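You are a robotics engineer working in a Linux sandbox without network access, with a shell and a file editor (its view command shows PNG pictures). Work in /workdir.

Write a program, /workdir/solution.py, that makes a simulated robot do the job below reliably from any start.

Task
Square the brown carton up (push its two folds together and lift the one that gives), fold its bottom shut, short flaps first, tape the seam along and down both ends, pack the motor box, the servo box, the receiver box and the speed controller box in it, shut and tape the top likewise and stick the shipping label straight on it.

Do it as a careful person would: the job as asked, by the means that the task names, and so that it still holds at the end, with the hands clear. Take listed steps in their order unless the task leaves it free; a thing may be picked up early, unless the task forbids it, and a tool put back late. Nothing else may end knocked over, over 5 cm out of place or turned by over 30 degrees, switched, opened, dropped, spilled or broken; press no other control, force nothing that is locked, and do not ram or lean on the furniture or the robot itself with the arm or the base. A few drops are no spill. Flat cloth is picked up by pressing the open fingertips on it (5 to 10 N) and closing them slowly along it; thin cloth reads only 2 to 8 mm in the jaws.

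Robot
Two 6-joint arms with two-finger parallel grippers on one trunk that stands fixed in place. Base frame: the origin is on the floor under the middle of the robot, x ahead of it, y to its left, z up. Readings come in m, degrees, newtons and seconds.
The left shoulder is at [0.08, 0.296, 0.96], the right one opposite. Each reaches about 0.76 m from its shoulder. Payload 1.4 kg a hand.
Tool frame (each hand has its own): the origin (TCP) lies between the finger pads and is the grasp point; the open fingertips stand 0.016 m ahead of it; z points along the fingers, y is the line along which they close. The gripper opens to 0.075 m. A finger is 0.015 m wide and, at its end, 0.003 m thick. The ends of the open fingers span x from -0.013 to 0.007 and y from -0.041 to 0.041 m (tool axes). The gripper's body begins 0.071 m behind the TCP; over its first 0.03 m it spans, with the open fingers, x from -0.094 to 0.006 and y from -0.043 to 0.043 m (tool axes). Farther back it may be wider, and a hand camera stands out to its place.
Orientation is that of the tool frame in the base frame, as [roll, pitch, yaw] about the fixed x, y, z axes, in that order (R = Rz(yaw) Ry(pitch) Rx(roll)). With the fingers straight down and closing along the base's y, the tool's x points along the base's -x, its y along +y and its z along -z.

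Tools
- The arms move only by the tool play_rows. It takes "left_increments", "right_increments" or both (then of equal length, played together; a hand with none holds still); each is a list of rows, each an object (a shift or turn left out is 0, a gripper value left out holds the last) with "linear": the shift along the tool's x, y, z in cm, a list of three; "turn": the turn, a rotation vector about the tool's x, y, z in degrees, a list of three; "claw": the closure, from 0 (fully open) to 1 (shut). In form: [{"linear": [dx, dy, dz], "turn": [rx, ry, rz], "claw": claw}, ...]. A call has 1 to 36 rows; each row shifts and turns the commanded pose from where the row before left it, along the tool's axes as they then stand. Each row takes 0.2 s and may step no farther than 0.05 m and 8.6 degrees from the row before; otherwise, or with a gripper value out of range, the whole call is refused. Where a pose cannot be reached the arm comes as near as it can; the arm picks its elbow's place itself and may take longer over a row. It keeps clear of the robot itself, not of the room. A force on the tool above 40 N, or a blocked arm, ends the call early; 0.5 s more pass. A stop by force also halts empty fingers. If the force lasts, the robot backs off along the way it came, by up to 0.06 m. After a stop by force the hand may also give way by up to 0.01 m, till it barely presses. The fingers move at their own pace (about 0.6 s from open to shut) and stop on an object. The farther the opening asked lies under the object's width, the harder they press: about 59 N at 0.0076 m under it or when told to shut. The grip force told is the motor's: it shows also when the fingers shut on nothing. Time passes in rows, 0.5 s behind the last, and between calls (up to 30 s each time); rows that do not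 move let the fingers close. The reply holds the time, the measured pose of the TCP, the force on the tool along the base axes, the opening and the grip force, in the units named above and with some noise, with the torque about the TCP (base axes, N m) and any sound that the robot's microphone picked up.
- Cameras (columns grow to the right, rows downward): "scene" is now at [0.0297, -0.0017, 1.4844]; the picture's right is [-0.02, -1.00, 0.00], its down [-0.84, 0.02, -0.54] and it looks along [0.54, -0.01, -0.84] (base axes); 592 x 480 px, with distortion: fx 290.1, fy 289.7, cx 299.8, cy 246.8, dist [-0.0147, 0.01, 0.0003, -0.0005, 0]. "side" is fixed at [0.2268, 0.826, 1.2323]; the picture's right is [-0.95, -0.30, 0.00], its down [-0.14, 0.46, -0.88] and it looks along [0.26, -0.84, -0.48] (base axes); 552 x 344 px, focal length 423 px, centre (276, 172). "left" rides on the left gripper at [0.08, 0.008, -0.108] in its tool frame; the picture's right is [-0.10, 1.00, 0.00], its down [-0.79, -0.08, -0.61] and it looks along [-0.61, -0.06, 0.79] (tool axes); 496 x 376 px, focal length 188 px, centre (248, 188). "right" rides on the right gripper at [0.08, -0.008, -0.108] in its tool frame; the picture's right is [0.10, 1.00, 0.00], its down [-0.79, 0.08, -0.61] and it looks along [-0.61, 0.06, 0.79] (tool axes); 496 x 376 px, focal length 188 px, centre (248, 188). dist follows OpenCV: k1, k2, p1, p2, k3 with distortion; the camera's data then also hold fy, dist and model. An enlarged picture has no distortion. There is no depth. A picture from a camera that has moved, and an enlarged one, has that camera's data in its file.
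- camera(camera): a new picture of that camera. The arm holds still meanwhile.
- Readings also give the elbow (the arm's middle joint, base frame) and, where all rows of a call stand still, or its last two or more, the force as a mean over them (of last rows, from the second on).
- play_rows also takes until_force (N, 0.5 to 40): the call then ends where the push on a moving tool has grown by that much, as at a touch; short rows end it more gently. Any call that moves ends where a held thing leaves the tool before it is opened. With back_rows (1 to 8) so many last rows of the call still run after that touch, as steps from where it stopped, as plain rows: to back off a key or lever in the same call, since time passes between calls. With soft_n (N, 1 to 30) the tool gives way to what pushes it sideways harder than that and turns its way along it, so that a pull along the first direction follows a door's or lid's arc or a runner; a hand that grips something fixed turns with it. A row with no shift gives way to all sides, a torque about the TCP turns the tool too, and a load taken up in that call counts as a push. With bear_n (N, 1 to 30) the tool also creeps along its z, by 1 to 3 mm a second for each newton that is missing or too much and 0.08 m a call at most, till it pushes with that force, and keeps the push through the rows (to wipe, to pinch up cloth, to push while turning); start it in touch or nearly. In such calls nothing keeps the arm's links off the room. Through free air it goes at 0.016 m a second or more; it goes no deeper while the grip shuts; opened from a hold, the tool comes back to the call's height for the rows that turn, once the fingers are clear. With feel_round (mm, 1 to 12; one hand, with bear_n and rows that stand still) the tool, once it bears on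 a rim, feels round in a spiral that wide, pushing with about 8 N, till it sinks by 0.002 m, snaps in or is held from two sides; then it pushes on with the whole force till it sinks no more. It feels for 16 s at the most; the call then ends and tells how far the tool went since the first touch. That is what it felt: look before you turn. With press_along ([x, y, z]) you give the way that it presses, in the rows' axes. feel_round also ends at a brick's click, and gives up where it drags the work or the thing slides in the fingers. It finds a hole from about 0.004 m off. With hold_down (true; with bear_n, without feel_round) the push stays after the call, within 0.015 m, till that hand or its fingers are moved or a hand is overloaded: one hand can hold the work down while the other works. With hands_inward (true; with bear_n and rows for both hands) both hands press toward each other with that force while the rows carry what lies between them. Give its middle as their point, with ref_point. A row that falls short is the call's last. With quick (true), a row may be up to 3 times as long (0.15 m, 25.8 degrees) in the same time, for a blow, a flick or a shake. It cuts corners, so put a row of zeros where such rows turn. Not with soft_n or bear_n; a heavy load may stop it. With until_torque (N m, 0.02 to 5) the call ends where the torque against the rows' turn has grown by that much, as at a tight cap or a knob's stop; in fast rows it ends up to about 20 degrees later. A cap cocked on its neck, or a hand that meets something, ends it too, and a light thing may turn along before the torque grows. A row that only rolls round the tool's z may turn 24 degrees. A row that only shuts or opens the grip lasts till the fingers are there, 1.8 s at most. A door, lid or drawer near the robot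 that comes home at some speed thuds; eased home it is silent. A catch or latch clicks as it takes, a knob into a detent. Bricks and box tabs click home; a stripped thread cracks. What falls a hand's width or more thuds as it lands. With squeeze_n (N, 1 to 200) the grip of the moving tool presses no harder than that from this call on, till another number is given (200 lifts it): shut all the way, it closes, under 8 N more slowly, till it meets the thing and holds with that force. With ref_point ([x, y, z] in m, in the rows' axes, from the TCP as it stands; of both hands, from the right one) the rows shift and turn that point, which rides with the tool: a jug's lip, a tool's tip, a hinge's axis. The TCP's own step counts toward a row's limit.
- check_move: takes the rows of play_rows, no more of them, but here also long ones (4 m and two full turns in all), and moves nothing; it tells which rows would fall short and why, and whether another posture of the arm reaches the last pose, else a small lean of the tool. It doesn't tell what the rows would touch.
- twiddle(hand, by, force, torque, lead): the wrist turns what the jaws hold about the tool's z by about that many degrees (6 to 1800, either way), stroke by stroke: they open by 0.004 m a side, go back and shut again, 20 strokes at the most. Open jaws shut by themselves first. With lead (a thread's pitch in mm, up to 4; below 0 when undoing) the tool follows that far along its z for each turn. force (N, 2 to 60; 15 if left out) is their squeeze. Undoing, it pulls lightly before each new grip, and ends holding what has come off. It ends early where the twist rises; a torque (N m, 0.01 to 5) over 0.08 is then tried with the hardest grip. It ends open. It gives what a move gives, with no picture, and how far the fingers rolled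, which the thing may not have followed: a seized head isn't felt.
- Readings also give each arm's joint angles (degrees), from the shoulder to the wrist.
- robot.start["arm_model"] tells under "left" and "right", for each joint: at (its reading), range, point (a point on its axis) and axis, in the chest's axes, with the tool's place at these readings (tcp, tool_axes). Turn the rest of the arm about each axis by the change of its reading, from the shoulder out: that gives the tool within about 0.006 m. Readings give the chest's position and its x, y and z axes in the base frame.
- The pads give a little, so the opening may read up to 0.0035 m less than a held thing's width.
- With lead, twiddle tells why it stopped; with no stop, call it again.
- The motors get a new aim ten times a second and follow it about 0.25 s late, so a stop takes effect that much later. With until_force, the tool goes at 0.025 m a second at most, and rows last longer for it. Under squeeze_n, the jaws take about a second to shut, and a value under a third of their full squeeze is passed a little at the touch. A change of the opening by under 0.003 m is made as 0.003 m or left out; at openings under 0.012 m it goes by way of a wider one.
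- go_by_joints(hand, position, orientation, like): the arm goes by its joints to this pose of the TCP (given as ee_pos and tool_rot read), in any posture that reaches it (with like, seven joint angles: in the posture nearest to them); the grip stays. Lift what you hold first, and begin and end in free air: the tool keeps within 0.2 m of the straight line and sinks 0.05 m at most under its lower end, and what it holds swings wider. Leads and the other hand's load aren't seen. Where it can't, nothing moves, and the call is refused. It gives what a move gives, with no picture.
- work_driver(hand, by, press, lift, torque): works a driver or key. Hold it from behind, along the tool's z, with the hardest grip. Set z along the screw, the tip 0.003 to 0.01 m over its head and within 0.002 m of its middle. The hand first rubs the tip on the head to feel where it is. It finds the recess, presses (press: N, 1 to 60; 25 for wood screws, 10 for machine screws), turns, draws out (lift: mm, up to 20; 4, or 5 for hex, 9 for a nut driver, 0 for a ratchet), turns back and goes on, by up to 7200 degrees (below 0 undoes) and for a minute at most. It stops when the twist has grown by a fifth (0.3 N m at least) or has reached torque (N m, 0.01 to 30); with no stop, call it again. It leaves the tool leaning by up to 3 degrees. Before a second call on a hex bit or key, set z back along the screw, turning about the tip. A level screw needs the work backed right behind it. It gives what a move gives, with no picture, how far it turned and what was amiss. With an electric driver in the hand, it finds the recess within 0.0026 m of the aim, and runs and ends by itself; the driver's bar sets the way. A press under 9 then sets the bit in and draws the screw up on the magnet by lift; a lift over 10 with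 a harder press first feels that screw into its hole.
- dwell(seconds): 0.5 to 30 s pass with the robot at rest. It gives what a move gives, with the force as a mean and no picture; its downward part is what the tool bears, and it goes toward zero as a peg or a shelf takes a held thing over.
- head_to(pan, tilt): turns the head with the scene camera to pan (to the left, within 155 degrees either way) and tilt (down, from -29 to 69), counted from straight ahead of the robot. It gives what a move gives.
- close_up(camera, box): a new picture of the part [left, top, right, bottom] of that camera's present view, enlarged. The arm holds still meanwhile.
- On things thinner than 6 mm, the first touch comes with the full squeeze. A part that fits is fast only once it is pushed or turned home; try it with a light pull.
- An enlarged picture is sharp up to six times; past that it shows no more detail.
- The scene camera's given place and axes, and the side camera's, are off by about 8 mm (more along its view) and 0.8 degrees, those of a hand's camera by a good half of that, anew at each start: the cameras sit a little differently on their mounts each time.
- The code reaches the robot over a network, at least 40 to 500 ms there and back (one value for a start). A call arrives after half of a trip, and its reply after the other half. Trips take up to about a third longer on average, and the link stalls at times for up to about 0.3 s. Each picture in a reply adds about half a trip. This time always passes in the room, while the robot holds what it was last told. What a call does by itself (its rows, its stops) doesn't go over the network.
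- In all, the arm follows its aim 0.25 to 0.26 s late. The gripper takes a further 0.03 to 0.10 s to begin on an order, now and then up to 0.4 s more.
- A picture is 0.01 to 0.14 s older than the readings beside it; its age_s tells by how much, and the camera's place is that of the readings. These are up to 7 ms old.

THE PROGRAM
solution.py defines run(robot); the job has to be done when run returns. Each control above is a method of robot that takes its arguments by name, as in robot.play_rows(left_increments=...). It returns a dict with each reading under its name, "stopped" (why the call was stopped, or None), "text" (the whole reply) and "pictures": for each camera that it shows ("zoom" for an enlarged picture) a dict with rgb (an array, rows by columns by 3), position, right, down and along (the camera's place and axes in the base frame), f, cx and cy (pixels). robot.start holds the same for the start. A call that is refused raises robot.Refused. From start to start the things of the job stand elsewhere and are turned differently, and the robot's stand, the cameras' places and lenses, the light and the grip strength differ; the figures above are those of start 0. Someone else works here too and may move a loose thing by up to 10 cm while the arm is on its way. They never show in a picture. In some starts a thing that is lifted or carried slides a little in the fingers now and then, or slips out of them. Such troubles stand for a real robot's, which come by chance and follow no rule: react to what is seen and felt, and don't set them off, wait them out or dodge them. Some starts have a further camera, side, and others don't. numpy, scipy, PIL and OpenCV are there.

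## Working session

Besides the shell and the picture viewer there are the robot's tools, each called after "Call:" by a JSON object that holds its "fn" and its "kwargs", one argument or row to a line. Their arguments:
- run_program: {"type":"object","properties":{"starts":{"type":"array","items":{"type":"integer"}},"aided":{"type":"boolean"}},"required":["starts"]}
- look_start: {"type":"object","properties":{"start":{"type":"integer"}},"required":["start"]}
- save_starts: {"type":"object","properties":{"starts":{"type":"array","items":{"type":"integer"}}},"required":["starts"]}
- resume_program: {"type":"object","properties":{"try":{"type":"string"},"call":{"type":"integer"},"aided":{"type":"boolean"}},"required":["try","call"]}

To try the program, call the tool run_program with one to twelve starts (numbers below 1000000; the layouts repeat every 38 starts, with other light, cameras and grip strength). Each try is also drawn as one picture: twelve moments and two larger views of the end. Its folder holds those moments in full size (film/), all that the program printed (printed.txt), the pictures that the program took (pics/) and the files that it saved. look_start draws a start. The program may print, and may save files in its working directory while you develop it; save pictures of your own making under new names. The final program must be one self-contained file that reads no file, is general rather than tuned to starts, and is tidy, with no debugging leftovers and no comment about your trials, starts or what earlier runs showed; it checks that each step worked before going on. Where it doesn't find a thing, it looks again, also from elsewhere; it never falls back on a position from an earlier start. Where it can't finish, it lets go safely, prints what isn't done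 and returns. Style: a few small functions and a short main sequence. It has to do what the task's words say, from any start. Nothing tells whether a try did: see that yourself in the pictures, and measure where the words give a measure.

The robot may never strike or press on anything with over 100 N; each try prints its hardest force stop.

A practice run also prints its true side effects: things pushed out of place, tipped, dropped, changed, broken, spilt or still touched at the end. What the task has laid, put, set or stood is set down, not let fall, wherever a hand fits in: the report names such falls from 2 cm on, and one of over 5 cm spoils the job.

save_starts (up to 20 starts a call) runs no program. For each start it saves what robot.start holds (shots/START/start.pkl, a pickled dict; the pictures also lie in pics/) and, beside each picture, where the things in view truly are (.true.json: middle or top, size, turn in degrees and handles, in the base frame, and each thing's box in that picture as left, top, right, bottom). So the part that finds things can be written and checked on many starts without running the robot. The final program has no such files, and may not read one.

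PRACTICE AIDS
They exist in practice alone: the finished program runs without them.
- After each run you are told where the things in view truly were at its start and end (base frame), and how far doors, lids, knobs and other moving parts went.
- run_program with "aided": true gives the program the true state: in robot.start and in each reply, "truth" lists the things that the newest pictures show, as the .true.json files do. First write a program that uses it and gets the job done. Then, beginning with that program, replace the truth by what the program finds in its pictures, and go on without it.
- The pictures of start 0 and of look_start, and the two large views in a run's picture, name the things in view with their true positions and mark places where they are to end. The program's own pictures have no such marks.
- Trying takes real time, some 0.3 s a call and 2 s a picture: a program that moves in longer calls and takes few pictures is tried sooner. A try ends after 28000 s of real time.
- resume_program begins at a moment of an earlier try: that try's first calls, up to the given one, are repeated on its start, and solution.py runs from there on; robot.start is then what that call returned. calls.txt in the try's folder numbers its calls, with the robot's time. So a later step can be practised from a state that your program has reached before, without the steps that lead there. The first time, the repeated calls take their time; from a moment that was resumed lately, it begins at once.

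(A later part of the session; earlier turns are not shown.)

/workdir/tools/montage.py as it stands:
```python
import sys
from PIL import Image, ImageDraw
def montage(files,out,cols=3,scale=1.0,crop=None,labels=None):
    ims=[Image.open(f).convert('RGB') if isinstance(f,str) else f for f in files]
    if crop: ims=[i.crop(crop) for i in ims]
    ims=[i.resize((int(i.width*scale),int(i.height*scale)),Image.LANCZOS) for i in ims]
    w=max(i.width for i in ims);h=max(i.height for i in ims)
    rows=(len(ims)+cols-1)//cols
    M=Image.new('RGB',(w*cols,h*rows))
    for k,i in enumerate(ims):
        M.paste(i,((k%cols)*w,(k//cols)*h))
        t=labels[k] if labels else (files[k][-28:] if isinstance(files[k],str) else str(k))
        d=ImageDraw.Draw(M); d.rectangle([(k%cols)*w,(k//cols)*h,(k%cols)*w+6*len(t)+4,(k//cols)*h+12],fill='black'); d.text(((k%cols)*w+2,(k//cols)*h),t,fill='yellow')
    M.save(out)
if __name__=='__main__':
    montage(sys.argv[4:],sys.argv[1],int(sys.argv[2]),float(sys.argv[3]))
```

```bash
cd /workdir && for f in e32 e33 e35 e36 e38 e39; do echo "#### $f"; cat exp/$f.py; done; cat tools/common.py tools/scan.py tools/show.sh; ls tools exp src
```

```text
#### e32
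def lab(b,cam,P,half=0.12):
    b.zoom(cam,P,half); print('   label',[(t['centre'],t['yaw'],t['tilt']) for t in b.last['truth'] if t['name']=='shipping label'])
def run(robot):
    b=resumed(robot,56)
    b.things['gun']=[(vec(0.332,0.463,0.749),rot(Z,102),vec(0.155,0.065,0.03))]
    b.things['feeder']=[(vec(0.581,0.376,0.757),LEVEL,vec(0.06,0.06,0.038))]
    L=vec(0.555,0.377,0.795); G=L+vec(-0.057+0.003,0.012,0)
    best=[]
    for az in range(-60,61,10):
      for pit in (5,10,15):
        for fl in (1,-1):
            R=frame(rot(Z,az)@vec(cosd(pit),0,-sind(pit)),y=fl*Z); m=min(margin('left',G,R),margin('left',G-0.03*R[:,2],R))
            if m>0: best.append((round(m),az,pit,fl,round(1000*b.room('left',0.03)(joints_for('left',G,R))[0])))

    az,pit,fl=-40,10,-1
    R=frame(rot(Z,az)@vec(cosd(pit),0,-sind(pit)),y=fl*Z); print(R)
    b.grip('left',0.03)
    b.travel('left',(G-0.04*R[:,2]+0.04*Z,R),[(G-0.04*R[:,2],R)]); b.settle({'left':(G-0.04*R[:,2],R)}); b.go('in',left=[(G,R)],step=0.01); lab(b,'side',L)
    b.grip('left',0); print(b.gap('left')); lab(b,'side',L)
    b.by('left',0.01*Z,'up',step=0.005); lab(b,'side',L)
    b.by('left',0.02*Z-0.02*X,'up',step=0.005); lab(b,'side',L)
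    b.by('left',0.06*Z-0.02*X,'up',step=0.01); lab(b,'side',L,0.2); lab(b,'left',L+0.09*Z-0.04*X)
#### e33
def lab(b,cam,P,half=0.12):
    b.zoom(cam,P,half); print('   label',[(t['centre'],t['yaw'],t['tilt']) for t in b.last['truth'] if t['name']=='shipping label'])
def run(robot):
    b=resumed(robot,59)
    top=vec(0.403,0.051,0.899); s=rot(Z,36)@X; n=np.cross(s,Z)
    b.things['carton']=[(top-0.09*Z,rot(Z,36),vec(0.109,0.079,0.09))]
    R=b.aim('left')[1]
    L=top-0.035*s-0.02*n
    lean=rot(Z,-105)@s; Rr=frame(-Z*cosd(50)-sind(50)*lean,x=lean)
    Pr=lambda d,z,f=0: loaded('right',at(L+d*s+z*Z,Rr),-f*Z)
    b.travel('right',Pr(0.035,0.04),opening=0.0); b.go('press',right=[Pr(0.035,0.005),Pr(0.035,0.002,6)],step=0.01); lab(b,'side',top,0.15)
    b.go('up',right=[Pr(0.035,0.03)],step=0.01); lab(b,'side',top,0.15)
    b.grip('left',0.012); lab(b,'side',top,0.15)
    b.by('left',-0.02*s,'out',step=0.005); lab(b,'side',top,0.15)
    b.by('left',-0.02*s,'out',step=0.005); lab(b,'side',top,0.15)
    b.by('left',0.05*Z-0.12*n,'out',step=0.02)
    b.go('wipe',right=[Pr(0.035,0.002,6),Pr(-0.045,0.002,6)],step=0.01); lab(b,'scene',top,0.15)
    b.go('up',right=[Pr(-0.045,0.04),(Pr(-0.045,0.06)[0]+0.12*n,Rr)],step=0.02); b.by('left',-0.1*n); lab(b,'side',top,0.15); lab(b,'scene',top,0.15); lab(b,'scene',vec(0.70,0.0,0.8),0.16)
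#### e35
def tips(b,steps,F=16,look=False,lean=40):
    def P(h,m,yaw,off=0,f=0):
        s=rot(Z,yaw)@X*SIDE[h]
        return loaded(h,at(m+(0.1126+off)*s,orient(105*SIDE[h],45,20)),-f*s)
    for h in ('right','left'): b.travel(h,up(P(h,*steps[0],0.03),0.02),[P(h,*steps[0],0.012)],opening=0)
    b.go('squeeze',**{h:[P(h,*steps[0]),P(h,*steps[0],f=F)] for h in HANDS},step=0.006)
    parts=np.array_split(np.arange(1,len(steps)),4) if look else [range(1,len(steps))]
    for part in parts:
        b.go('carry',**{h:[P(h,*steps[k],f=F) for k in part] for h in HANDS},step=0.012)
        if look: see(b); b.zoom('side',vec(0.4,0.05,0.82),0.25)
    b.go('free',**{h:[P(h,*steps[-1]),P(h,*steps[-1],0.03)] for h in HANDS},step=0.012,quiet=True)
def run(robot):
    b=resumed(robot,54)
    see(b); world(b)
    b.things['gun']=[(vec(0.326,0.461,0.749),rot(Z,102),vec(0.155,0.065,0.03))]
    c,a,n=ctop(b); s=a*np.sign(a[0]); n=np.cross(s,Z); b.things['carton']=[(c-0.038*Z,cpose(b)[1],vec(0.109,0.09,0.0785))]
    m=vec(*c[:2],0.875)-0.055*n; m1=vec(0.335,0.05,0.875); y0=heading(s)
    S=[(m+(m1-m)*u,y0+(90-y0)*u) for u in np.linspace(0,1,6)]
    S+=[(vec(0.335+0.125*t/90,0.05,0.72+0.155*cosd(t)+0.1335*sind(t)+0.004*(t<90)),90) for t in range(10,91,10)]
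    tips(b,S,look=True); see(b); b.pic('side')
#### e36
def run(robot):
    b=resumed(robot,63)
    see(b); world(b); b.things['gun']=[(vec(0.326,0.461,0.749),rot(Z,102),vec(0.155,0.065,0.03))]
    c,A=cpose(b); s=A[:,0]*np.sign(A[1,0]); n=np.cross(s,Z); print(c,A)
    b.things['carton']=[(c-0.038*n,A,vec(0.109,0.09,0.0785))]
    m=c-0.035*n+0.008*Z
    S=arc(m,heading(s),(0.33,0.0),0.0875,0.0865); S+=[(vec(0.388,-0.04,S[-1][0][2]+0.004),90)]
    tips(b,S,look=3); see(b)
    c,s,n=upright(b); top=vec(*c[:2],0.8195); print(top,s); b.things['carton']=cshell(top,s,0)
    def P(h,phi,off=-0.004,dz=0,r=0.058):
        inw=-SIDE[h]*s
        return at(tipat(top-0.105*inw,inw,phi,r,off=off)+dz*Z,orient(180,22,-30*SIDE[h]))
    for h in ('right','left'): b.travel(h,P(h,0,-0.015,0.04),opening=0)
    b.go('in',**{h:[P(h,0,-0.015)] for h in HANDS},step=0.015); see(b)
    b.go('spread',**{h:[P(h,-f) for f in (0,20,40,60,80,100,115)] for h in HANDS},step=0.015); see(b)
    robot.dwell(seconds=5)
    b.go('up',**{h:[P(h,-f,-0.008) for f in (100,80,60)]+[P(h,-50,-0.02,0.05)] for h in HANDS},step=0.02); see(b)
#### e38
def run(robot):
    b=resumed(robot,64)
    see(b); c,s,n=upright(b); top=vec(*c[:2],0.8195)
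    world(b,False); b.things['gun']=[(vec(0.326,0.461,0.749),rot(Z,102),vec(0.155,0.065,0.03))]
    for nme,(x,y,yaw) in {"motor box":(0.569,-0.27,-101),"servo box":(0.447,-0.374,75),"receiver box":(0.429,-0.224,34),"speed controller box":(0.54,-0.132,-75)}.items():
        half=vec(*BOXES[nme][0]); b.things[nme]=[(vec(x,y,0.72+half[2]),rot(Z,yaw),half)]
    b.things['carton']=cshell(top,s,0)
    park(b,'receiver box',(0.35,-0.33),-10)
    b.travel('right',(vec(0.3,-0.3,0.95),DOWN)); see(b); c,s,n=upright(b); top=vec(*c[:2],0.8195)
    spread(b,top,s)
    c,s,n=upright(b); top=vec(*c[:2],0.8195); b.things['carton']=cshell(top,s,62)
    b.travel('left',(vec(0.25,0.35,0.98),DOWN))
    for name in ("receiver box","motor box","speed controller box","servo box"):
        if not pack(b,name,top,s):
            park(b,name,(0.36,-0.32),-5); print(pack(b,name,top,s))
        b.zoom('right',top-0.08*Z,0.16); b.carton(); print({t['name']:(t['centre'],t['yaw'],t['tilt']) for t in b.last['truth'] if t['name'] in BOXES})
        c,s,n=upright(b); top=vec(*c[:2],0.8195); b.things['carton']=cshell(top,s,64)
#### e39
def longs(b,z=0.897,lam=25,look=True,N=10):
    c,a,n=ctop(b); top=vec(*c[:2],z); s=a*np.sign(a[0]); n=np.cross(s,Z)
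    Rl=frame(-Z*cosd(lam)+n*sind(lam),x=-s); lean=rot(Z,-120)@s; Rr=frame(-Z*cosd(55)-sind(55)*lean,x=lean)
    inner=vec(-0.003,0.039*np.sign(Rl[:,1]@n),0.016)
    def P(h,phi,off=0.004,r=0.061,f=0,fz=0,ds=0):
        inw=SIDE[h]*n; pt=inner if h=='left' else TIP
        return loaded(h,at(tipat(top-0.0768*inw,inw,phi,r,off=off)+ds*s,Rl if h=='left' else Rr,pt),f*inw-fz*Z,pt)
    b.travel('right',P('right',0,0.035,0.07),opening=0); b.travel('left',P('left',0,0.04,0.07),opening=0.075)
    b.go('near',right=[P('right',0,0.02,0.028),P('right',0,r=0.028)],left=[P('left',0,0.02),P('left',0)],step=0.02)
    A=[(8,3.5,0),(24,5.5,1),(40,5,3),(58,3,4.5),(75,1.5,6)]
    b.go('first',left=[P('left',p,f=f,fz=fz) for p,f,fz in A]+[P('left',90,r=0.066,fz=N)],right=[P('right',0,r=0.028,f=f) for p,f,fz in A]+[P('right',0,r=0.028)],step=0.04)
    if look: see(b); b.zoom('side',top,0.16)
    b.go('rise',right=[P('right',0,0.012,0.028),P('right',0,0.012),P('right',0)],step=0.02)
    b.go('second',right=[P('right',p,f=f,fz=fz) for p,f,fz in A]+[P('right',90,r=0.056,fz=7)],left=[P('left',90,r=0.066,fz=N,f=f) for p,f,fz in A]+[P('left',90,r=0.066,fz=N-3)],step=0.04)
    if look: see(b); b.zoom('side',top,0.16)
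    b.robot.dwell(seconds=10)
    b.go('up',**{h:[up(b.pose(h),0.075)] for h in HANDS}); see(b)
def run(robot):
    b=resumed(robot,69)
    see(b); c,s,n=upright(b); top=vec(*c[:2],0.8195)
    world(b,False); b.things={k:v for k,v in b.things.items() if k not in BOXES}; b.things['gun']=[(vec(0.326,0.461,0.749),rot(Z,102),vec(0.155,0.065,0.03))]
    b.things['carton']=cshell(top,s,63)
    P=lambda h,*a,**k: short(h,top,s,*a,**k)
    for h in ('right','left'): b.travel(h,P(h,-80,0.01,r=0.115),opening=0.075)
    b.go('under',**{h:[P(h,-80,0.01,r=0.075),P(h,-70,0.012,r=0.065),P(h,-45,0.012),P(h,-20,0.008)] for h in HANDS},step=0.02); see(b)
    b.go('fold',**{h:[P(h,f) for f in (0,20,45,70,90)] for h in HANDS},step=0.04); see(b)
    seq=[(110,40,.058),(125,36,.055),(140,30,.05),(152,24,.05)]
    b.go('over',**{h:[P(h,f,lean=l,r=r) for f,l,r in seq] for h in HANDS},step=0.015); see(b)
    robot.dwell(seconds=15)
    b.go('back',**{h:[P(h,f,0.012,lean=l,r=r) for f,l,r in seq[::-1]+[(90,40,.058),(65,40,.058)]]+[P(h,30,0.04,0.02)] for h in HANDS},step=0.02,quiet=True); see(b)
    c,s,n=upright(b); b.things['carton']=cshell(top,s,-87)
    m=vec(*c[:2],0.795); m1=vec(0.39,0.05,0.795); y0=heading(s)
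    tips(b,[(m+(m1-m)*u,y0+(35-y0)*u) for u in np.linspace(0,1,7)]); see(b)
    c,s,n=upright(b); b.things['carton']=cshell(vec(*c[:2],0.8195),s,-87)
    longs(b,0.823)
import sys,pickle,json,glob
sys.path.insert(0,'/workdir/tools')
exec(open('/workdir/src/base.py').read()); exec(open('/workdir/src/vision0.py').read())
from PIL import Image,ImageDraw
from montage import montage
from truth import truth
np.set_printoptions(precision=4,suppress=True,linewidth=200)
def load(png):
    p=json.load(open(png[:-4]+'.json')); p={k:(np.array(v) if isinstance(v,list) else v) for k,v in p.items()}
    p['rgb']=np.array(Image.open(png).convert('RGB')); return p
def start(i): return pickle.load(open(f'/workdir/shots/{i}/start.pkl','rb'))
def ortho(pic,z=0.72,x0=0.1,x1=0.95,y0=-0.65,y1=0.8,res=0.003):
    xs=np.arange(x1,x0,-res); ys=np.arange(y1,y0,-res)
    G=np.stack(np.meshgrid(xs,ys,[z],indexing='ij'),-1).reshape(-1,3)
    uv=project(pic,G).reshape(len(xs),len(ys),2).astype(np.float32)-0.5
    return cv2.remap(pic['rgb'],uv[...,0],uv[...,1],cv2.INTER_CUBIC)
exec(open('/workdir/src/body.py').read())
def Rrpy(a): return Rotation.from_euler('xyz',a,degrees=True).as_matrix()
def draw_balls(im,pic,Bs,col=(0,255,0)):
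    uv=project(pic,Bs[:,:3]); z=(Bs[:,:3]-pic['position'])@pic['along']
    for (u,v),r,zz in zip(uv,Bs[:,3],z):
        if zz>0.03: cv2.circle(im,(int(u),int(v)),int(r*pic['f']/zz),col,1,cv2.LINE_AA)

exec(open('/workdir/src/rig.py').read())
exec(open('/workdir/tools/common.py').read())
import itertools
def orient(az,tilt,roll):
    lean=rot(Z,az)@X; return rot(np.cross(Z,lean),tilt)@rot(Z,roll)@DOWN
def tipat(hinge,inw,phi,r=0.055,off=0.006): return hinge+r*(sind(phi)*inw+cosd(phi)*Z)+off*(-cosd(phi)*inw+sind(phi)*Z)
def scan(h,items,name,tilts=(0,10,20,30,40,50),azs=range(-180,180,15),rolls=range(-180,180,30),gap=0,top=6):
    L=[]
    for az,tilt,roll in itertools.product(azs,tilts,rolls):
        R=orient(az,tilt,roll); P=[at(p,R) for p,_ in items]; m=99
        for p in P:
            m=min(m,margin(h,*p))
            if m<0: break
        if m<0: continue
        Bs=arm_balls(h,np.array([joints_for(h,*p) for p in P]),gap)
        k=min(clearance(B[2:],bl+FIXED+[TABLE_BLOCK]) for B,(_,bl) in zip(Bs,items))
        L.append((float(round(min(m/20,(k+0.008)/0.008),2)),(az,tilt,roll),round(m),round(k*1000)))
    L.sort(); print(name,h,L[:-top-1:-1])
def flapb(hinge,inw,phi,w):
    u=sind(phi)*inw+cosd(phi)*Z; t=np.cross(Z,inw); return hinge+0.038*u,np.column_stack([u,t,np.cross(u,t)]),vec(0.038,w,0.002)
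#!/bin/bash
# show.sh cols scale [first] [count] : montage of the newest run's own pictures
cd /workdir; R=${RUN:-$(ls -d runs/* | sort | tail -1)}; rm -f v/b.png
python3 tools/montage.py v/b.png $1 $2 $(ls $R/pics/*.png | grep -v '/000_' | tail -n +${3:-1} | head -${4:-100}) 2>&1 | tail -1
exp:
e1.py
e10.py
e11.py
e12.py
e13.py
e14.py
e15.py
e16.py
e17.py
e18.py
e19.py
e2.py
e20.py
e21.py
e22.py
e23.py
e24.py
e25.py
e26.py
e27.py
e28.py
e29.py
e3.py
e30.py
e31.py
e32.py
e33.py
e34.py
e35.py
e36.py
e37.py
e38.py
e39.py
e4.py
e5.py
e6.py
e7.py
e8.py
e9.py
lib1.py
lib2.py
lib3.py

src:
base.py
body.py
dev.py
dev_old.py
rig.py
vision0.py

tools:
bodyfit.py
cal1.py
cal2.py
cal3.py
cal4.py
col1.py
common.py
k1.py
k10.py
k11.py
k12.py
k13.py
k14.py
k15.py
k2.py
k3.py
k4.py
k5.py
k6.py
k7.py
k8.py
k9.py
lay.py
montage.py
scan.py
show.sh
truth.py
```

View /workdir/start0/pics/000_scene.png

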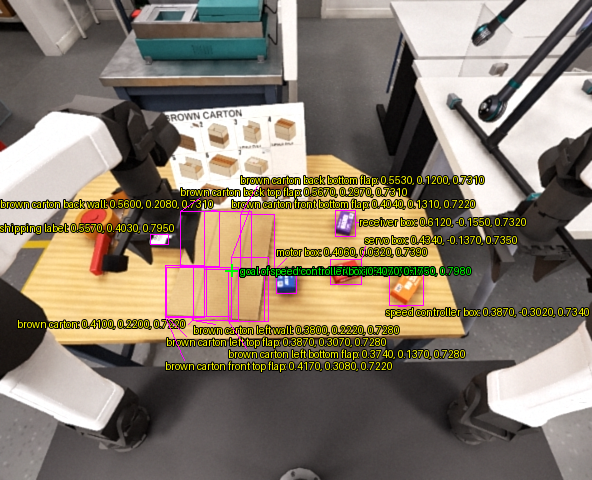

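```bash
cd /workdir && ls runs/070_start15 runs/070_start15/film; cat tools/truth.py; cat tools/k10.py; python3 tools/k10.py
```

```text
runs/070_start15:
calls.txt
film
film.png
pics
printed.txt
sent.pkl
solution.py

runs/070_start15/film:
00_385s.png
01_410s.png
02_433s.png
03_456s.png
04_481s.png
05_508s.png
06_508s.png
07_535s.png
08_554s.png
09_585s.png
10_617s.png
11_639s.png
import json
def truth(i):
    T={}
    for c in ['scene','left','right','side']:
        try:
            for t in json.load(open(f'/workdir/shots/{i}/pics/000_{c}.true.json'))['things']: T[t['name']]=t
        except FileNotFoundError: pass
    return T
exec(open('/workdir/tools/common.py').read())
def T(i):
    d={}
    for f in glob.glob(f'/workdir/shots/{i}/pics/*.true.json'):
        j=json.load(open(f)); j=j if isinstance(j,list) else j.get('things',j)
        for t in j: d[t['name']]=t
    return d
for i in range(38):
    t=T(i); l=t.get('shipping label'); g=t.get('red tape gun'); f=t.get('label feeder'); c=t.get('brown carton')
    print(i,l and (l['centre'][:2],l['yaw']),g and (g['centre'][:2],g['yaw']),f and f['centre'][:2],c and (c['centre'][:2],c['yaw']))
0 ([0.557, 0.403], -95.0) None None ([0.41, 0.22], -4.0)
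1 ([0.672, 0.355], -110.0) ([0.561, 0.572], 22.0) None ([0.482, 0.095], -60.0)
2 ([0.514, 0.271], -90.0) None [0.54, 0.271] None
3 ([0.576, 0.314], -93.0) None None ([0.387, 0.126], -92.0)
4 ([0.58, 0.413], -105.0) None None ([0.496, 0.144], -124.0)
5 ([0.51, 0.38], -90.0) None [0.536, 0.38] ([0.375, 0.185], -90.0)
6 ([0.519, 0.319], -106.0) None None None
7 ([0.52, 0.274], -93.0) ([0.527, 0.456], 16.0) [0.546, 0.273] ([0.526, -0.014], -93.0)
8 ([0.543, 0.324], -90.0) None [0.569, 0.324] ([0.464, 0.112], -74.0)
9 ([0.581, 0.342], -70.0) None None None
10 ([0.56, 0.33], -90.0) ([0.459, 0.484], 10.0) [0.586, 0.33] None
11 ([0.546, 0.378], -92.0) None None ([0.484, 0.187], -83.0)
12 ([0.61, 0.48], -90.0) None None ([0.475, 0.285], -90.0)
13 ([0.563, 0.313], -94.0) ([0.514, 0.502], 13.0) None ([0.443, 0.134], -88.0)
14 ([0.544, 0.407], -91.0) ([0.48, 0.601], 23.0) [0.57, 0.406] ([0.48, 0.169], -85.0)
15 ([0.555, 0.377], -91.0) None None ([0.373, 0.127], -94.0)
16 ([0.56, 0.48], -90.0) None None ([0.425, 0.285], -90.0)
17 ([0.588, 0.27], -89.0) ([0.518, 0.459], -8.0) [0.614, 0.271] ([0.473, 0.007], -80.0)
18 ([0.505, 0.312], -104.0) None [0.53, 0.306] None
19 ([0.61, 0.33], -90.0) None None ([0.475, 0.135], -90.0)
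20 ([0.554, 0.314], -94.0) None None ([0.411, 0.139], -104.0)
21 ([0.454, 0.422], -86.0) None [0.479, 0.424] ([0.424, 0.228], -75.0)
22 ([0.639, 0.317], -92.0) ([0.571, 0.482], 8.0) None None
23 ([0.581, 0.42], -99.0) None None ([0.438, 0.256], -95.0)
24 ([0.554, 0.423], -92.0) None [0.58, 0.422] None
25 ([0.526, 0.415], -88.0) None None ([0.408, 0.253], -91.0)
26 ([0.61, 0.33], -90.0) ([0.509, 0.484], 10.0) None None
27 ([0.569, 0.401], -91.0) None None ([0.509, 0.205], -105.0)
28 ([0.56, 0.33], -90.0) None [0.586, 0.33] None
29 ([0.61, 0.43], -90.0) None None ([0.475, 0.235], -90.0)
30 ([0.605, 0.372], -102.0) None None ([0.498, 0.152], -107.0)
31 ([0.683, 0.368], -84.0) None None ([0.537, 0.28], -72.0)
32 ([0.66, 0.33], -90.0) ([0.559, 0.484], 10.0) None None
33 ([0.66, 0.43], -90.0) None None ([0.525, 0.235], -90.0)
34 ([0.52, 0.426], -91.0) None None ([0.362, 0.258], -71.0)
35 ([0.61, 0.43], -90.0) None None ([0.475, 0.235], -90.0)
36 ([0.626, 0.315], -87.0) None None ([0.42, 0.129], -74.0)
37 ([0.529, 0.313], -101.0) None None None
```

```bash
cd /workdir && cat tools/lay.py; ls v | head -50; cat tools/cal4.py; cat tools/cal1.py | head -80
```

```text
exec(open('/workdir/tools/common.py').read())
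ims=[]
for i in range(38):
    pic=start(i)['pictures']['scene']; o=ortho(pic,x0=0.15,x1=0.9,y0=-0.6,y1=0.8,res=0.0045).copy()
    for x in (0.25,0.35,0.45,0.55): cv2.line(o,(int((0.8-0.25)/0.0045),int((0.9-x)/0.0045)),(int((0.8+0.15)/0.0045),int((0.9-x)/0.0045)),(0,255,0),1)
    cv2.putText(o,str(i),(3,14),0,0.5,(255,255,0),2); ims.append(o)
ims+= [ims[0]*0]*2
Image.fromarray(np.vstack([np.hstack(ims[k:k+5]) for k in range(0,40,5)])).save('v/b.png')
a.png
b.png
import sys
__name__='x'
src=open('/workdir/tools/cal2.py').read().replace('def corners(t)','def tcorners(t)')
exec(src)
D=pickle.load(open(run+'/cal.pkl','rb'))
for d in D:
    for k in ('position','right','down','along'): d['pic'][k]=np.array(d['pic'][k])
T={}
for d in D[:5]:
    for t in d['truth'] or []: T[t['name']]=t
T2={}
for d in D:
    for t in d['truth'] or []: T2[t['name']]=t
print([(n,T[n]['centre'],T2[n]['centre']) for n in BOXES])
sp=D[2]['pic']; L={}
for n,(half,col) in BOXES.items():
    F=sorted([fit_block(sp,o,vec(*half)) for o in blobs(sp,*col)],key=lambda f:f[2]); L[n]=F[0]
    print(n,F[0],T[n]['centre'],T[n]['yaw'])
x0,dq0,sc0,n0_=fit(lambda w,o:0,0,1,False)
V=[]
for i,(pic,h,rd,tr) in enumerate(O['all'],4):
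    o=dict(pic=pic,hand=h,i=i); o['q'],o['dir']=Q[i]; o['g']=grav(h,o['q']); o['pose']=pose_at(h,o['q'])
    c=cam(o,*dq0(x0,o)); c['rgb']=D[i]['pic']['rgb']; o['box']={}
    for n,(half,col) in BOXES.items():
        m,yaw,_=L[n]; pr=project(c,corners(m,rot(Z,yaw),vec(*half))); cen,area=centroid(pr)
        if pr.min()<3 or pr[:,0].max()>493 or pr[:,1].max()>373: continue
        for ol in blobs(c,*col):
            c2,a2=centroid(ol)
            if np.linalg.norm(c2-cen)<15 and 0.8<a2/area<1.2: o['box'][n]=c2-cen+project(c,m)[0]; break
    k=[b for b in obs if b['i']==i]; o['ref'],o['uv']=(k[0]['ref'],k[0]['uv']) if k else (np.zeros((0,2)),np.zeros((0,2)))
    V.append(o)
print([len(o['box']) for o in V])
refuv={n:project(sp,L[n][0]) for n in L}
def fit2(feat,nf,sig,V,truth=False,wc=2):
    def dq(x,o):
        k=9+(12+nf)*HANDS.index(o['hand']); return x[k:k+6]+feat(x[k+12:k+12+nf],o),x[k+6:k+12]
    def marks(x):
        s=moved(sp,RV(x[:3]),sp['position']+x[3:6]/1000); return {n:cast(s,refuv[n],L[n][0][2])[0] for n in L}
    def parts(x):
        sc,n=card(x); M=marks(x); A=[];Bx=[]
        for o in V:
            c=cam(o,*dq(x,o)); A.append((project(c,pts(sc,n,o['ref'][::3]))-o['uv'][::3]).ravel())
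            Bx+=[project(c,M[k])[0]-uv for k,uv in o['box'].items()]
        return np.concatenate(A),np.concatenate(Bx),M
    def res(x):
        A,Bx,M=parts(x); pr=[x[:3]/0.5,x[3:6]/5]
        for k in (9,21+nf): pr+=[x[k:k+6]/3,x[k+6:k+9]/0.3,x[k+9:k+12]/3,x[k+12:k+12+nf]/sig]
        if truth: pr+=[(M[k]-T[k]['centre'])*2000 for k in M]
        return np.concatenate([A/wc,Bx/0.7]+pr)
    x=np.zeros(9+2*(12+nf)); x[6:9]=x0[6:9]
    s=least_squares(res,x,loss='soft_l1',x_scale='jac'); x=s.x; A,Bx,M=parts(x)
    print('scene',x[:6].round(2),'card',A.std().round(2),'box',Bx.std().round(2),np.median(np.abs(Bx)).round(2),'err',[((M[k]-T[k]['centre'])[:2]*1000).round(1).tolist() for k in M])
    for k,h in ((9,'left'),(21+nf,'right')):
        E=[]
        for p,R in ((vec(.4,0.1*SIDE[h],.75),DOWN),(vec(.4,0.12*SIDE[h],.85),rot(X,-45*SIDE[h])@DOWN)):
            q=joints_for(h,p,R); o=dict(hand=h,q=q,g=grav(h,q),dir=0*q); p2,R2=pose_at(h,q+dq(x,o)[0]); E.append(np.r_[(p2-p)*1000,turn_of(R2@R.T)].round(1))
        print('  dq',x[k:k+6].round(2),'mount',x[k+6:k+12].round(1),'feat',x[k+12:k+12+nf].round(2)); print('     tcp',*E)
    return x
print('const'); fit2(lambda w,o:0,0,1,V); fit2(lambda w,o:0,0,1,V,True)
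print('flex+dir'); f=lambda w,o:w[:6]*o['g']+w[6:]*o['dir']; sg=vec(.01,.3,.3,1,1,1,.3,.3,.3,.3,.3,.3)
fit2(f,12,sg,V); fit2(f,12,sg,V,True)
exec(open('/workdir/tools/common.py').read())
import itertools,time
run=sys.argv[1]
D=pickle.load(open(run+'/cal.pkl','rb'))
for d in D:
    for k in ('position','right','down','along'): d['pic'][k]=np.array(d['pic'][k])
ref=D[3]['pic']; gray=lambda p: cv2.cvtColor(p['rgb'],cv2.COLOR_RGB2GRAY)
g0=gray(ref); hsv=cv2.cvtColor(ref['rgb'],cv2.COLOR_RGB2HSV)
m=((hsv[...,1]<45)&(hsv[...,2]>170)).astype(np.uint8); m=cv2.morphologyEx(m,cv2.MORPH_CLOSE,np.ones((7,7)))
c=max(cv2.findContours(m,0,1)[0],key=cv2.contourArea); mask=np.zeros_like(m); cv2.fillConvexPoly(mask,cv2.convexHull(c),1); mask=cv2.erode(mask,np.ones((9,9)))
sift=cv2.SIFT_create(); k0,d0=sift.detectAndCompute(g0,mask)
P0=cv2.goodFeaturesToTrack(cv2.GaussianBlur(g0,(0,0),1.5),150,0.02,14,mask=mask).reshape(-1,2)
def norm(g,s=12):
    g=g.astype(np.float32); a=g-cv2.GaussianBlur(g,(0,0),s); return np.clip(128+40*a/np.sqrt(cv2.GaussianBlur(a*a,(0,0),s)+30),0,255).astype(np.uint8)
obs=[]
for i,d in enumerate(D[4:],4):
    g=gray(d['pic']); g2=cv2.resize(g,None,fx=2,fy=2,interpolation=cv2.INTER_CUBIC); k,de=sift.detectAndCompute(g2,None)
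    M=[a for a,b_ in cv2.BFMatcher().knnMatch(d0,de,k=2) if a.distance<0.8*b_.distance]
    if len(M)<8: print(i,'few'); continue
    H,inl=cv2.findHomography(np.float32([k0[a.queryIdx].pt for a in M]),(np.float32([k[a.trainIdx].pt for a in M])-0.5)/2,cv2.RANSAC,2)
    if H is None or inl.sum()<8: print(i,'no H'); continue
    for it in range(2):
        w=cv2.warpPerspective(g,H,g0.shape[::-1],flags=cv2.INTER_CUBIC|cv2.WARP_INVERSE_MAP)
        a,b_=norm(cv2.GaussianBlur(g0,(0,0),1.5)),norm(w)
        P1,st,er=cv2.calcOpticalFlowPyrLK(a,b_,P0,None,winSize=(25,25),maxLevel=2)
        uv=cv2.perspectiveTransform(P1[None],H)[0]; ok=(st[:,0]==1)&(er[:,0]<14)
        if ok.sum()<8: break
        H,inl2=cv2.findHomography(P0[ok],uv[ok],cv2.RANSAC,0.7); ok[ok]=inl2[:,0]>0
    if ok.sum()<15: print(i,'few LK',ok.sum()); continue
    obs.append(dict(i=i,hand=d['cam'],ref=P0[ok]+0.5,uv=uv[ok]+0.5,pic={k:v for k,v in d['pic'].items() if k!='rgb'},read=d['read'],truth=d['truth']))
    print(i,d['cam'],inl.sum(),ok.sum(),end=' | ')
pickle.dump(dict(obs=obs,ref={k:v for k,v in ref.items() if k!='rgb'},scene=[({k:v for k,v in d['pic'].items() if k!='rgb'},d['truth']) for d in D[:4]],all=[({k:v for k,v in d['pic'].items() if k!='rgb'},d['cam'],d['read'],d['truth']) for d in D[4:]]),open(run+'/obs.pkl','wb'))
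```

```bash
cd /workdir && python3 tools/lay.py; cat tools/cal2.py; ls -d runs/* | head -80 | tr '\n' ' '
```

```text
exec(open('/workdir/tools/common.py').read())
import itertools
run=sys.argv[1]; O=pickle.load(open(run+'/obs.pkl','rb')); ref=O['ref']; obs=O['obs']
def RV(x): return Rotation.from_rotvec(x,degrees=True).as_matrix()
def moved(pic,R,t): return dict(pic,position=t,right=R@pic['right'],down=R@pic['down'],along=R@pic['along'])
def rays(pic,uv): return pic['along']+np.outer((uv[:,0]-pic['cx'])/pic['f'],pic['right'])+np.outer((uv[:,1]-pic['cy'])/pic['f'],pic['down'])
def corners(t): return np.array(t['centre'])+np.array(list(itertools.product((-.5,.5),repeat=3)))*t['size']@rot(Z,t['yaw']).T
def jac(hand,q):
    p0,R0=pose_at(hand,q); J=np.zeros((6,6))
    for i in range(6):
        d=np.zeros(6); d[i]=0.01; p,R=pose_at(hand,q+d)
        J[:3,i]=(p-p0)/np.radians(0.01); J[3:,i]=turn_of(R@R0.T)/0.01
    return J
def grav(h,q):
    def U(q):
        p,R=pose_at(h,q); B=arm_balls(h,p,R); w=p+R@vec(-0.044,0,-0.1663)
        return 9.8*(0.6*(p+R@vec(-0.035,0,-0.1))[2]+0.45*w[2]+0.5*B[-6,2]+1.0*B[-3,2]+1.0*B[-1,2])
    return np.array([(U(q+0.1*np.eye(6)[i])-U(q-0.1*np.eye(6)[i]))/np.radians(0.2) for i in range(6)])
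prev={}
Q={}
for i,(pic,h,rd,tr) in enumerate(O['all'],4):
    q=joints_for(h,np.array(rd[h+'_ee_pos']),Rrpy(rd[h+'_tool_rot'])); Q[i]=(q,np.sign(q-prev.get(h,q))); prev[h]=q
for o in obs:
    o['q'],o['dir']=Q[o['i']]; o['g']=grav(o['hand'],o['q']); o['pose']=pose_at(o['hand'],o['q'])
def truth_boxes(pic,T,W,H):
    return [t for t in T if t['name'].endswith((' box','label')) and 'box' in t and t['box'][0]>2 and t['box'][1]>2 and t['box'][2]<W-2 and t['box'][3]<H-2]
def cam(o,dq,mount):
    p0,R0=o['pose']; p,R=pose_at(o['hand'],o['q']+dq); pic=o['pic']
    return moved(pic,R@RV(mount[:3])@R0.T,p+R@(R0.T@(pic['position']-p0)+mount[3:]/1000))
def card(x):
    sc=moved(ref,RV(x[:3]),ref['position']+x[3:6]/1000); return sc,x[6:9]
def pts(sc,n,uv):
    r=rays(sc,uv); return sc['position']+r/(r@n)[:,None]
n0=vec(0.87,0,-0.5)/0.85
def fit(feat,nf,sig,use_truth=False,free=None):
    def dq(x,o):
        k=9+(12+nf)*HANDS.index(o['hand']); return x[k:k+6]+feat(x[k+12:k+12+nf],o),x[k+6:k+12]
    def res(x):
        sc,n=card(x); r=[(project(cam(o,*dq(x,o)),pts(sc,n,o['ref'][::3]))-o['uv'][::3]).ravel()/2 for o in obs]
        pr=[x[:3]/0.5,x[3:6]/5]
        for k in (9,21+nf): pr+=[x[k:k+6]/3,x[k+6:k+9]/0.3,x[k+9:k+12]/3,x[k+12:k+12+nf]/sig]
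        if use_truth:
            for pic,T in O['scene'][1:3]:
                p=moved(pic,RV(x[:3]),pic['position']+x[3:6]/1000)
                for t in truth_boxes(p,T,592,480):
                    uv=project(p,corners(t)); pr.append((np.r_[uv.min(0),uv.max(0)]-t['box'])*2)
        return np.concatenate(r+pr)
    x=np.zeros(9+2*(12+nf)); x[6:9]=n0
    s=least_squares(res,x,loss='soft_l1',x_scale='jac'); x=s.x; sc,n=card(x)
    e=[np.sqrt(((project(cam(o,*dq(x,o)),pts(sc,n,o['ref']))-o['uv'])**2).sum(1).mean()) for o in obs]
    print('scene',x[:6].round(2),'rms px',np.mean(e).round(2),np.max(e).round(2),'card normal',unit(n).round(3))
    for k in (9,21+nf): print('  dq',x[k:k+6].round(2),'mount',x[k+6:k+12].round(1),'feat',x[k+12:k+12+nf].round(2))
    return x,dq,sc,n
if __name__=='__main__':
  for ut in (False,True):
    print('const'); fit(lambda w,o:0,0,1,ut)
  print('flex'); fit(lambda w,o:w*o['g'],6,2,True)
  print('flex+backlash g'); fit(lambda w,o:w[:6]*o['g']+w[6:]*np.tanh(o['g']/0.05),12,2,True)
  print('flex+backlash dir'); fit(lambda w,o:w[:6]*o['g']+w[6:]*o['dir'],12,2,True)
  print('flex+gain'); fit(lambda w,o:w[:6]*o['g']+w[6:]*(o['q']-vec(0,30,100,0,90,0))/57,12,2,True)
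runs/003_start1 runs/004_start1 runs/005_start19 runs/006_start19 runs/007_start15 runs/008_start15 runs/009_start15 runs/010_start15 runs/011_start15 runs/012_start15 runs/013_start15 runs/014_start15 runs/015_start15 runs/016_start15 runs/017_start15 runs/017_start6 runs/018_start15 runs/019_start15 runs/020_start15 runs/021_start15 runs/022_start15 runs/023_start15 runs/024_start15 runs/025_start15 runs/026_start15 runs/027_start15 runs/028_start15 runs/029_start15 runs/030_start15 runs/031_start15 runs/032_start15 runs/033_start15 runs/034_start15 runs/035_start15 runs/036_start15 runs/037_start15 runs/038_start15 runs/039_start15 runs/040_start15 runs/041_start15 runs/042_start15 runs/043_start15 runs/044_start15 runs/045_start15 runs/046_start15 runs/047_start15 runs/048_start15 runs/049_start15 runs/050_start15 runs/051_start15 runs/052_start15 runs/053_start15 runs/054_start15 runs/055_start15 runs/056_start15 runs/057_start15 runs/058_start15 runs/059_start15 runs/060_start15 runs/061_start15 runs/062_start15 runs/063_start15 runs/064_start15 runs/065_start15 runs/066_start15 runs/067_start15 runs/068_start15 runs/069_start15 runs/070_start15 
```

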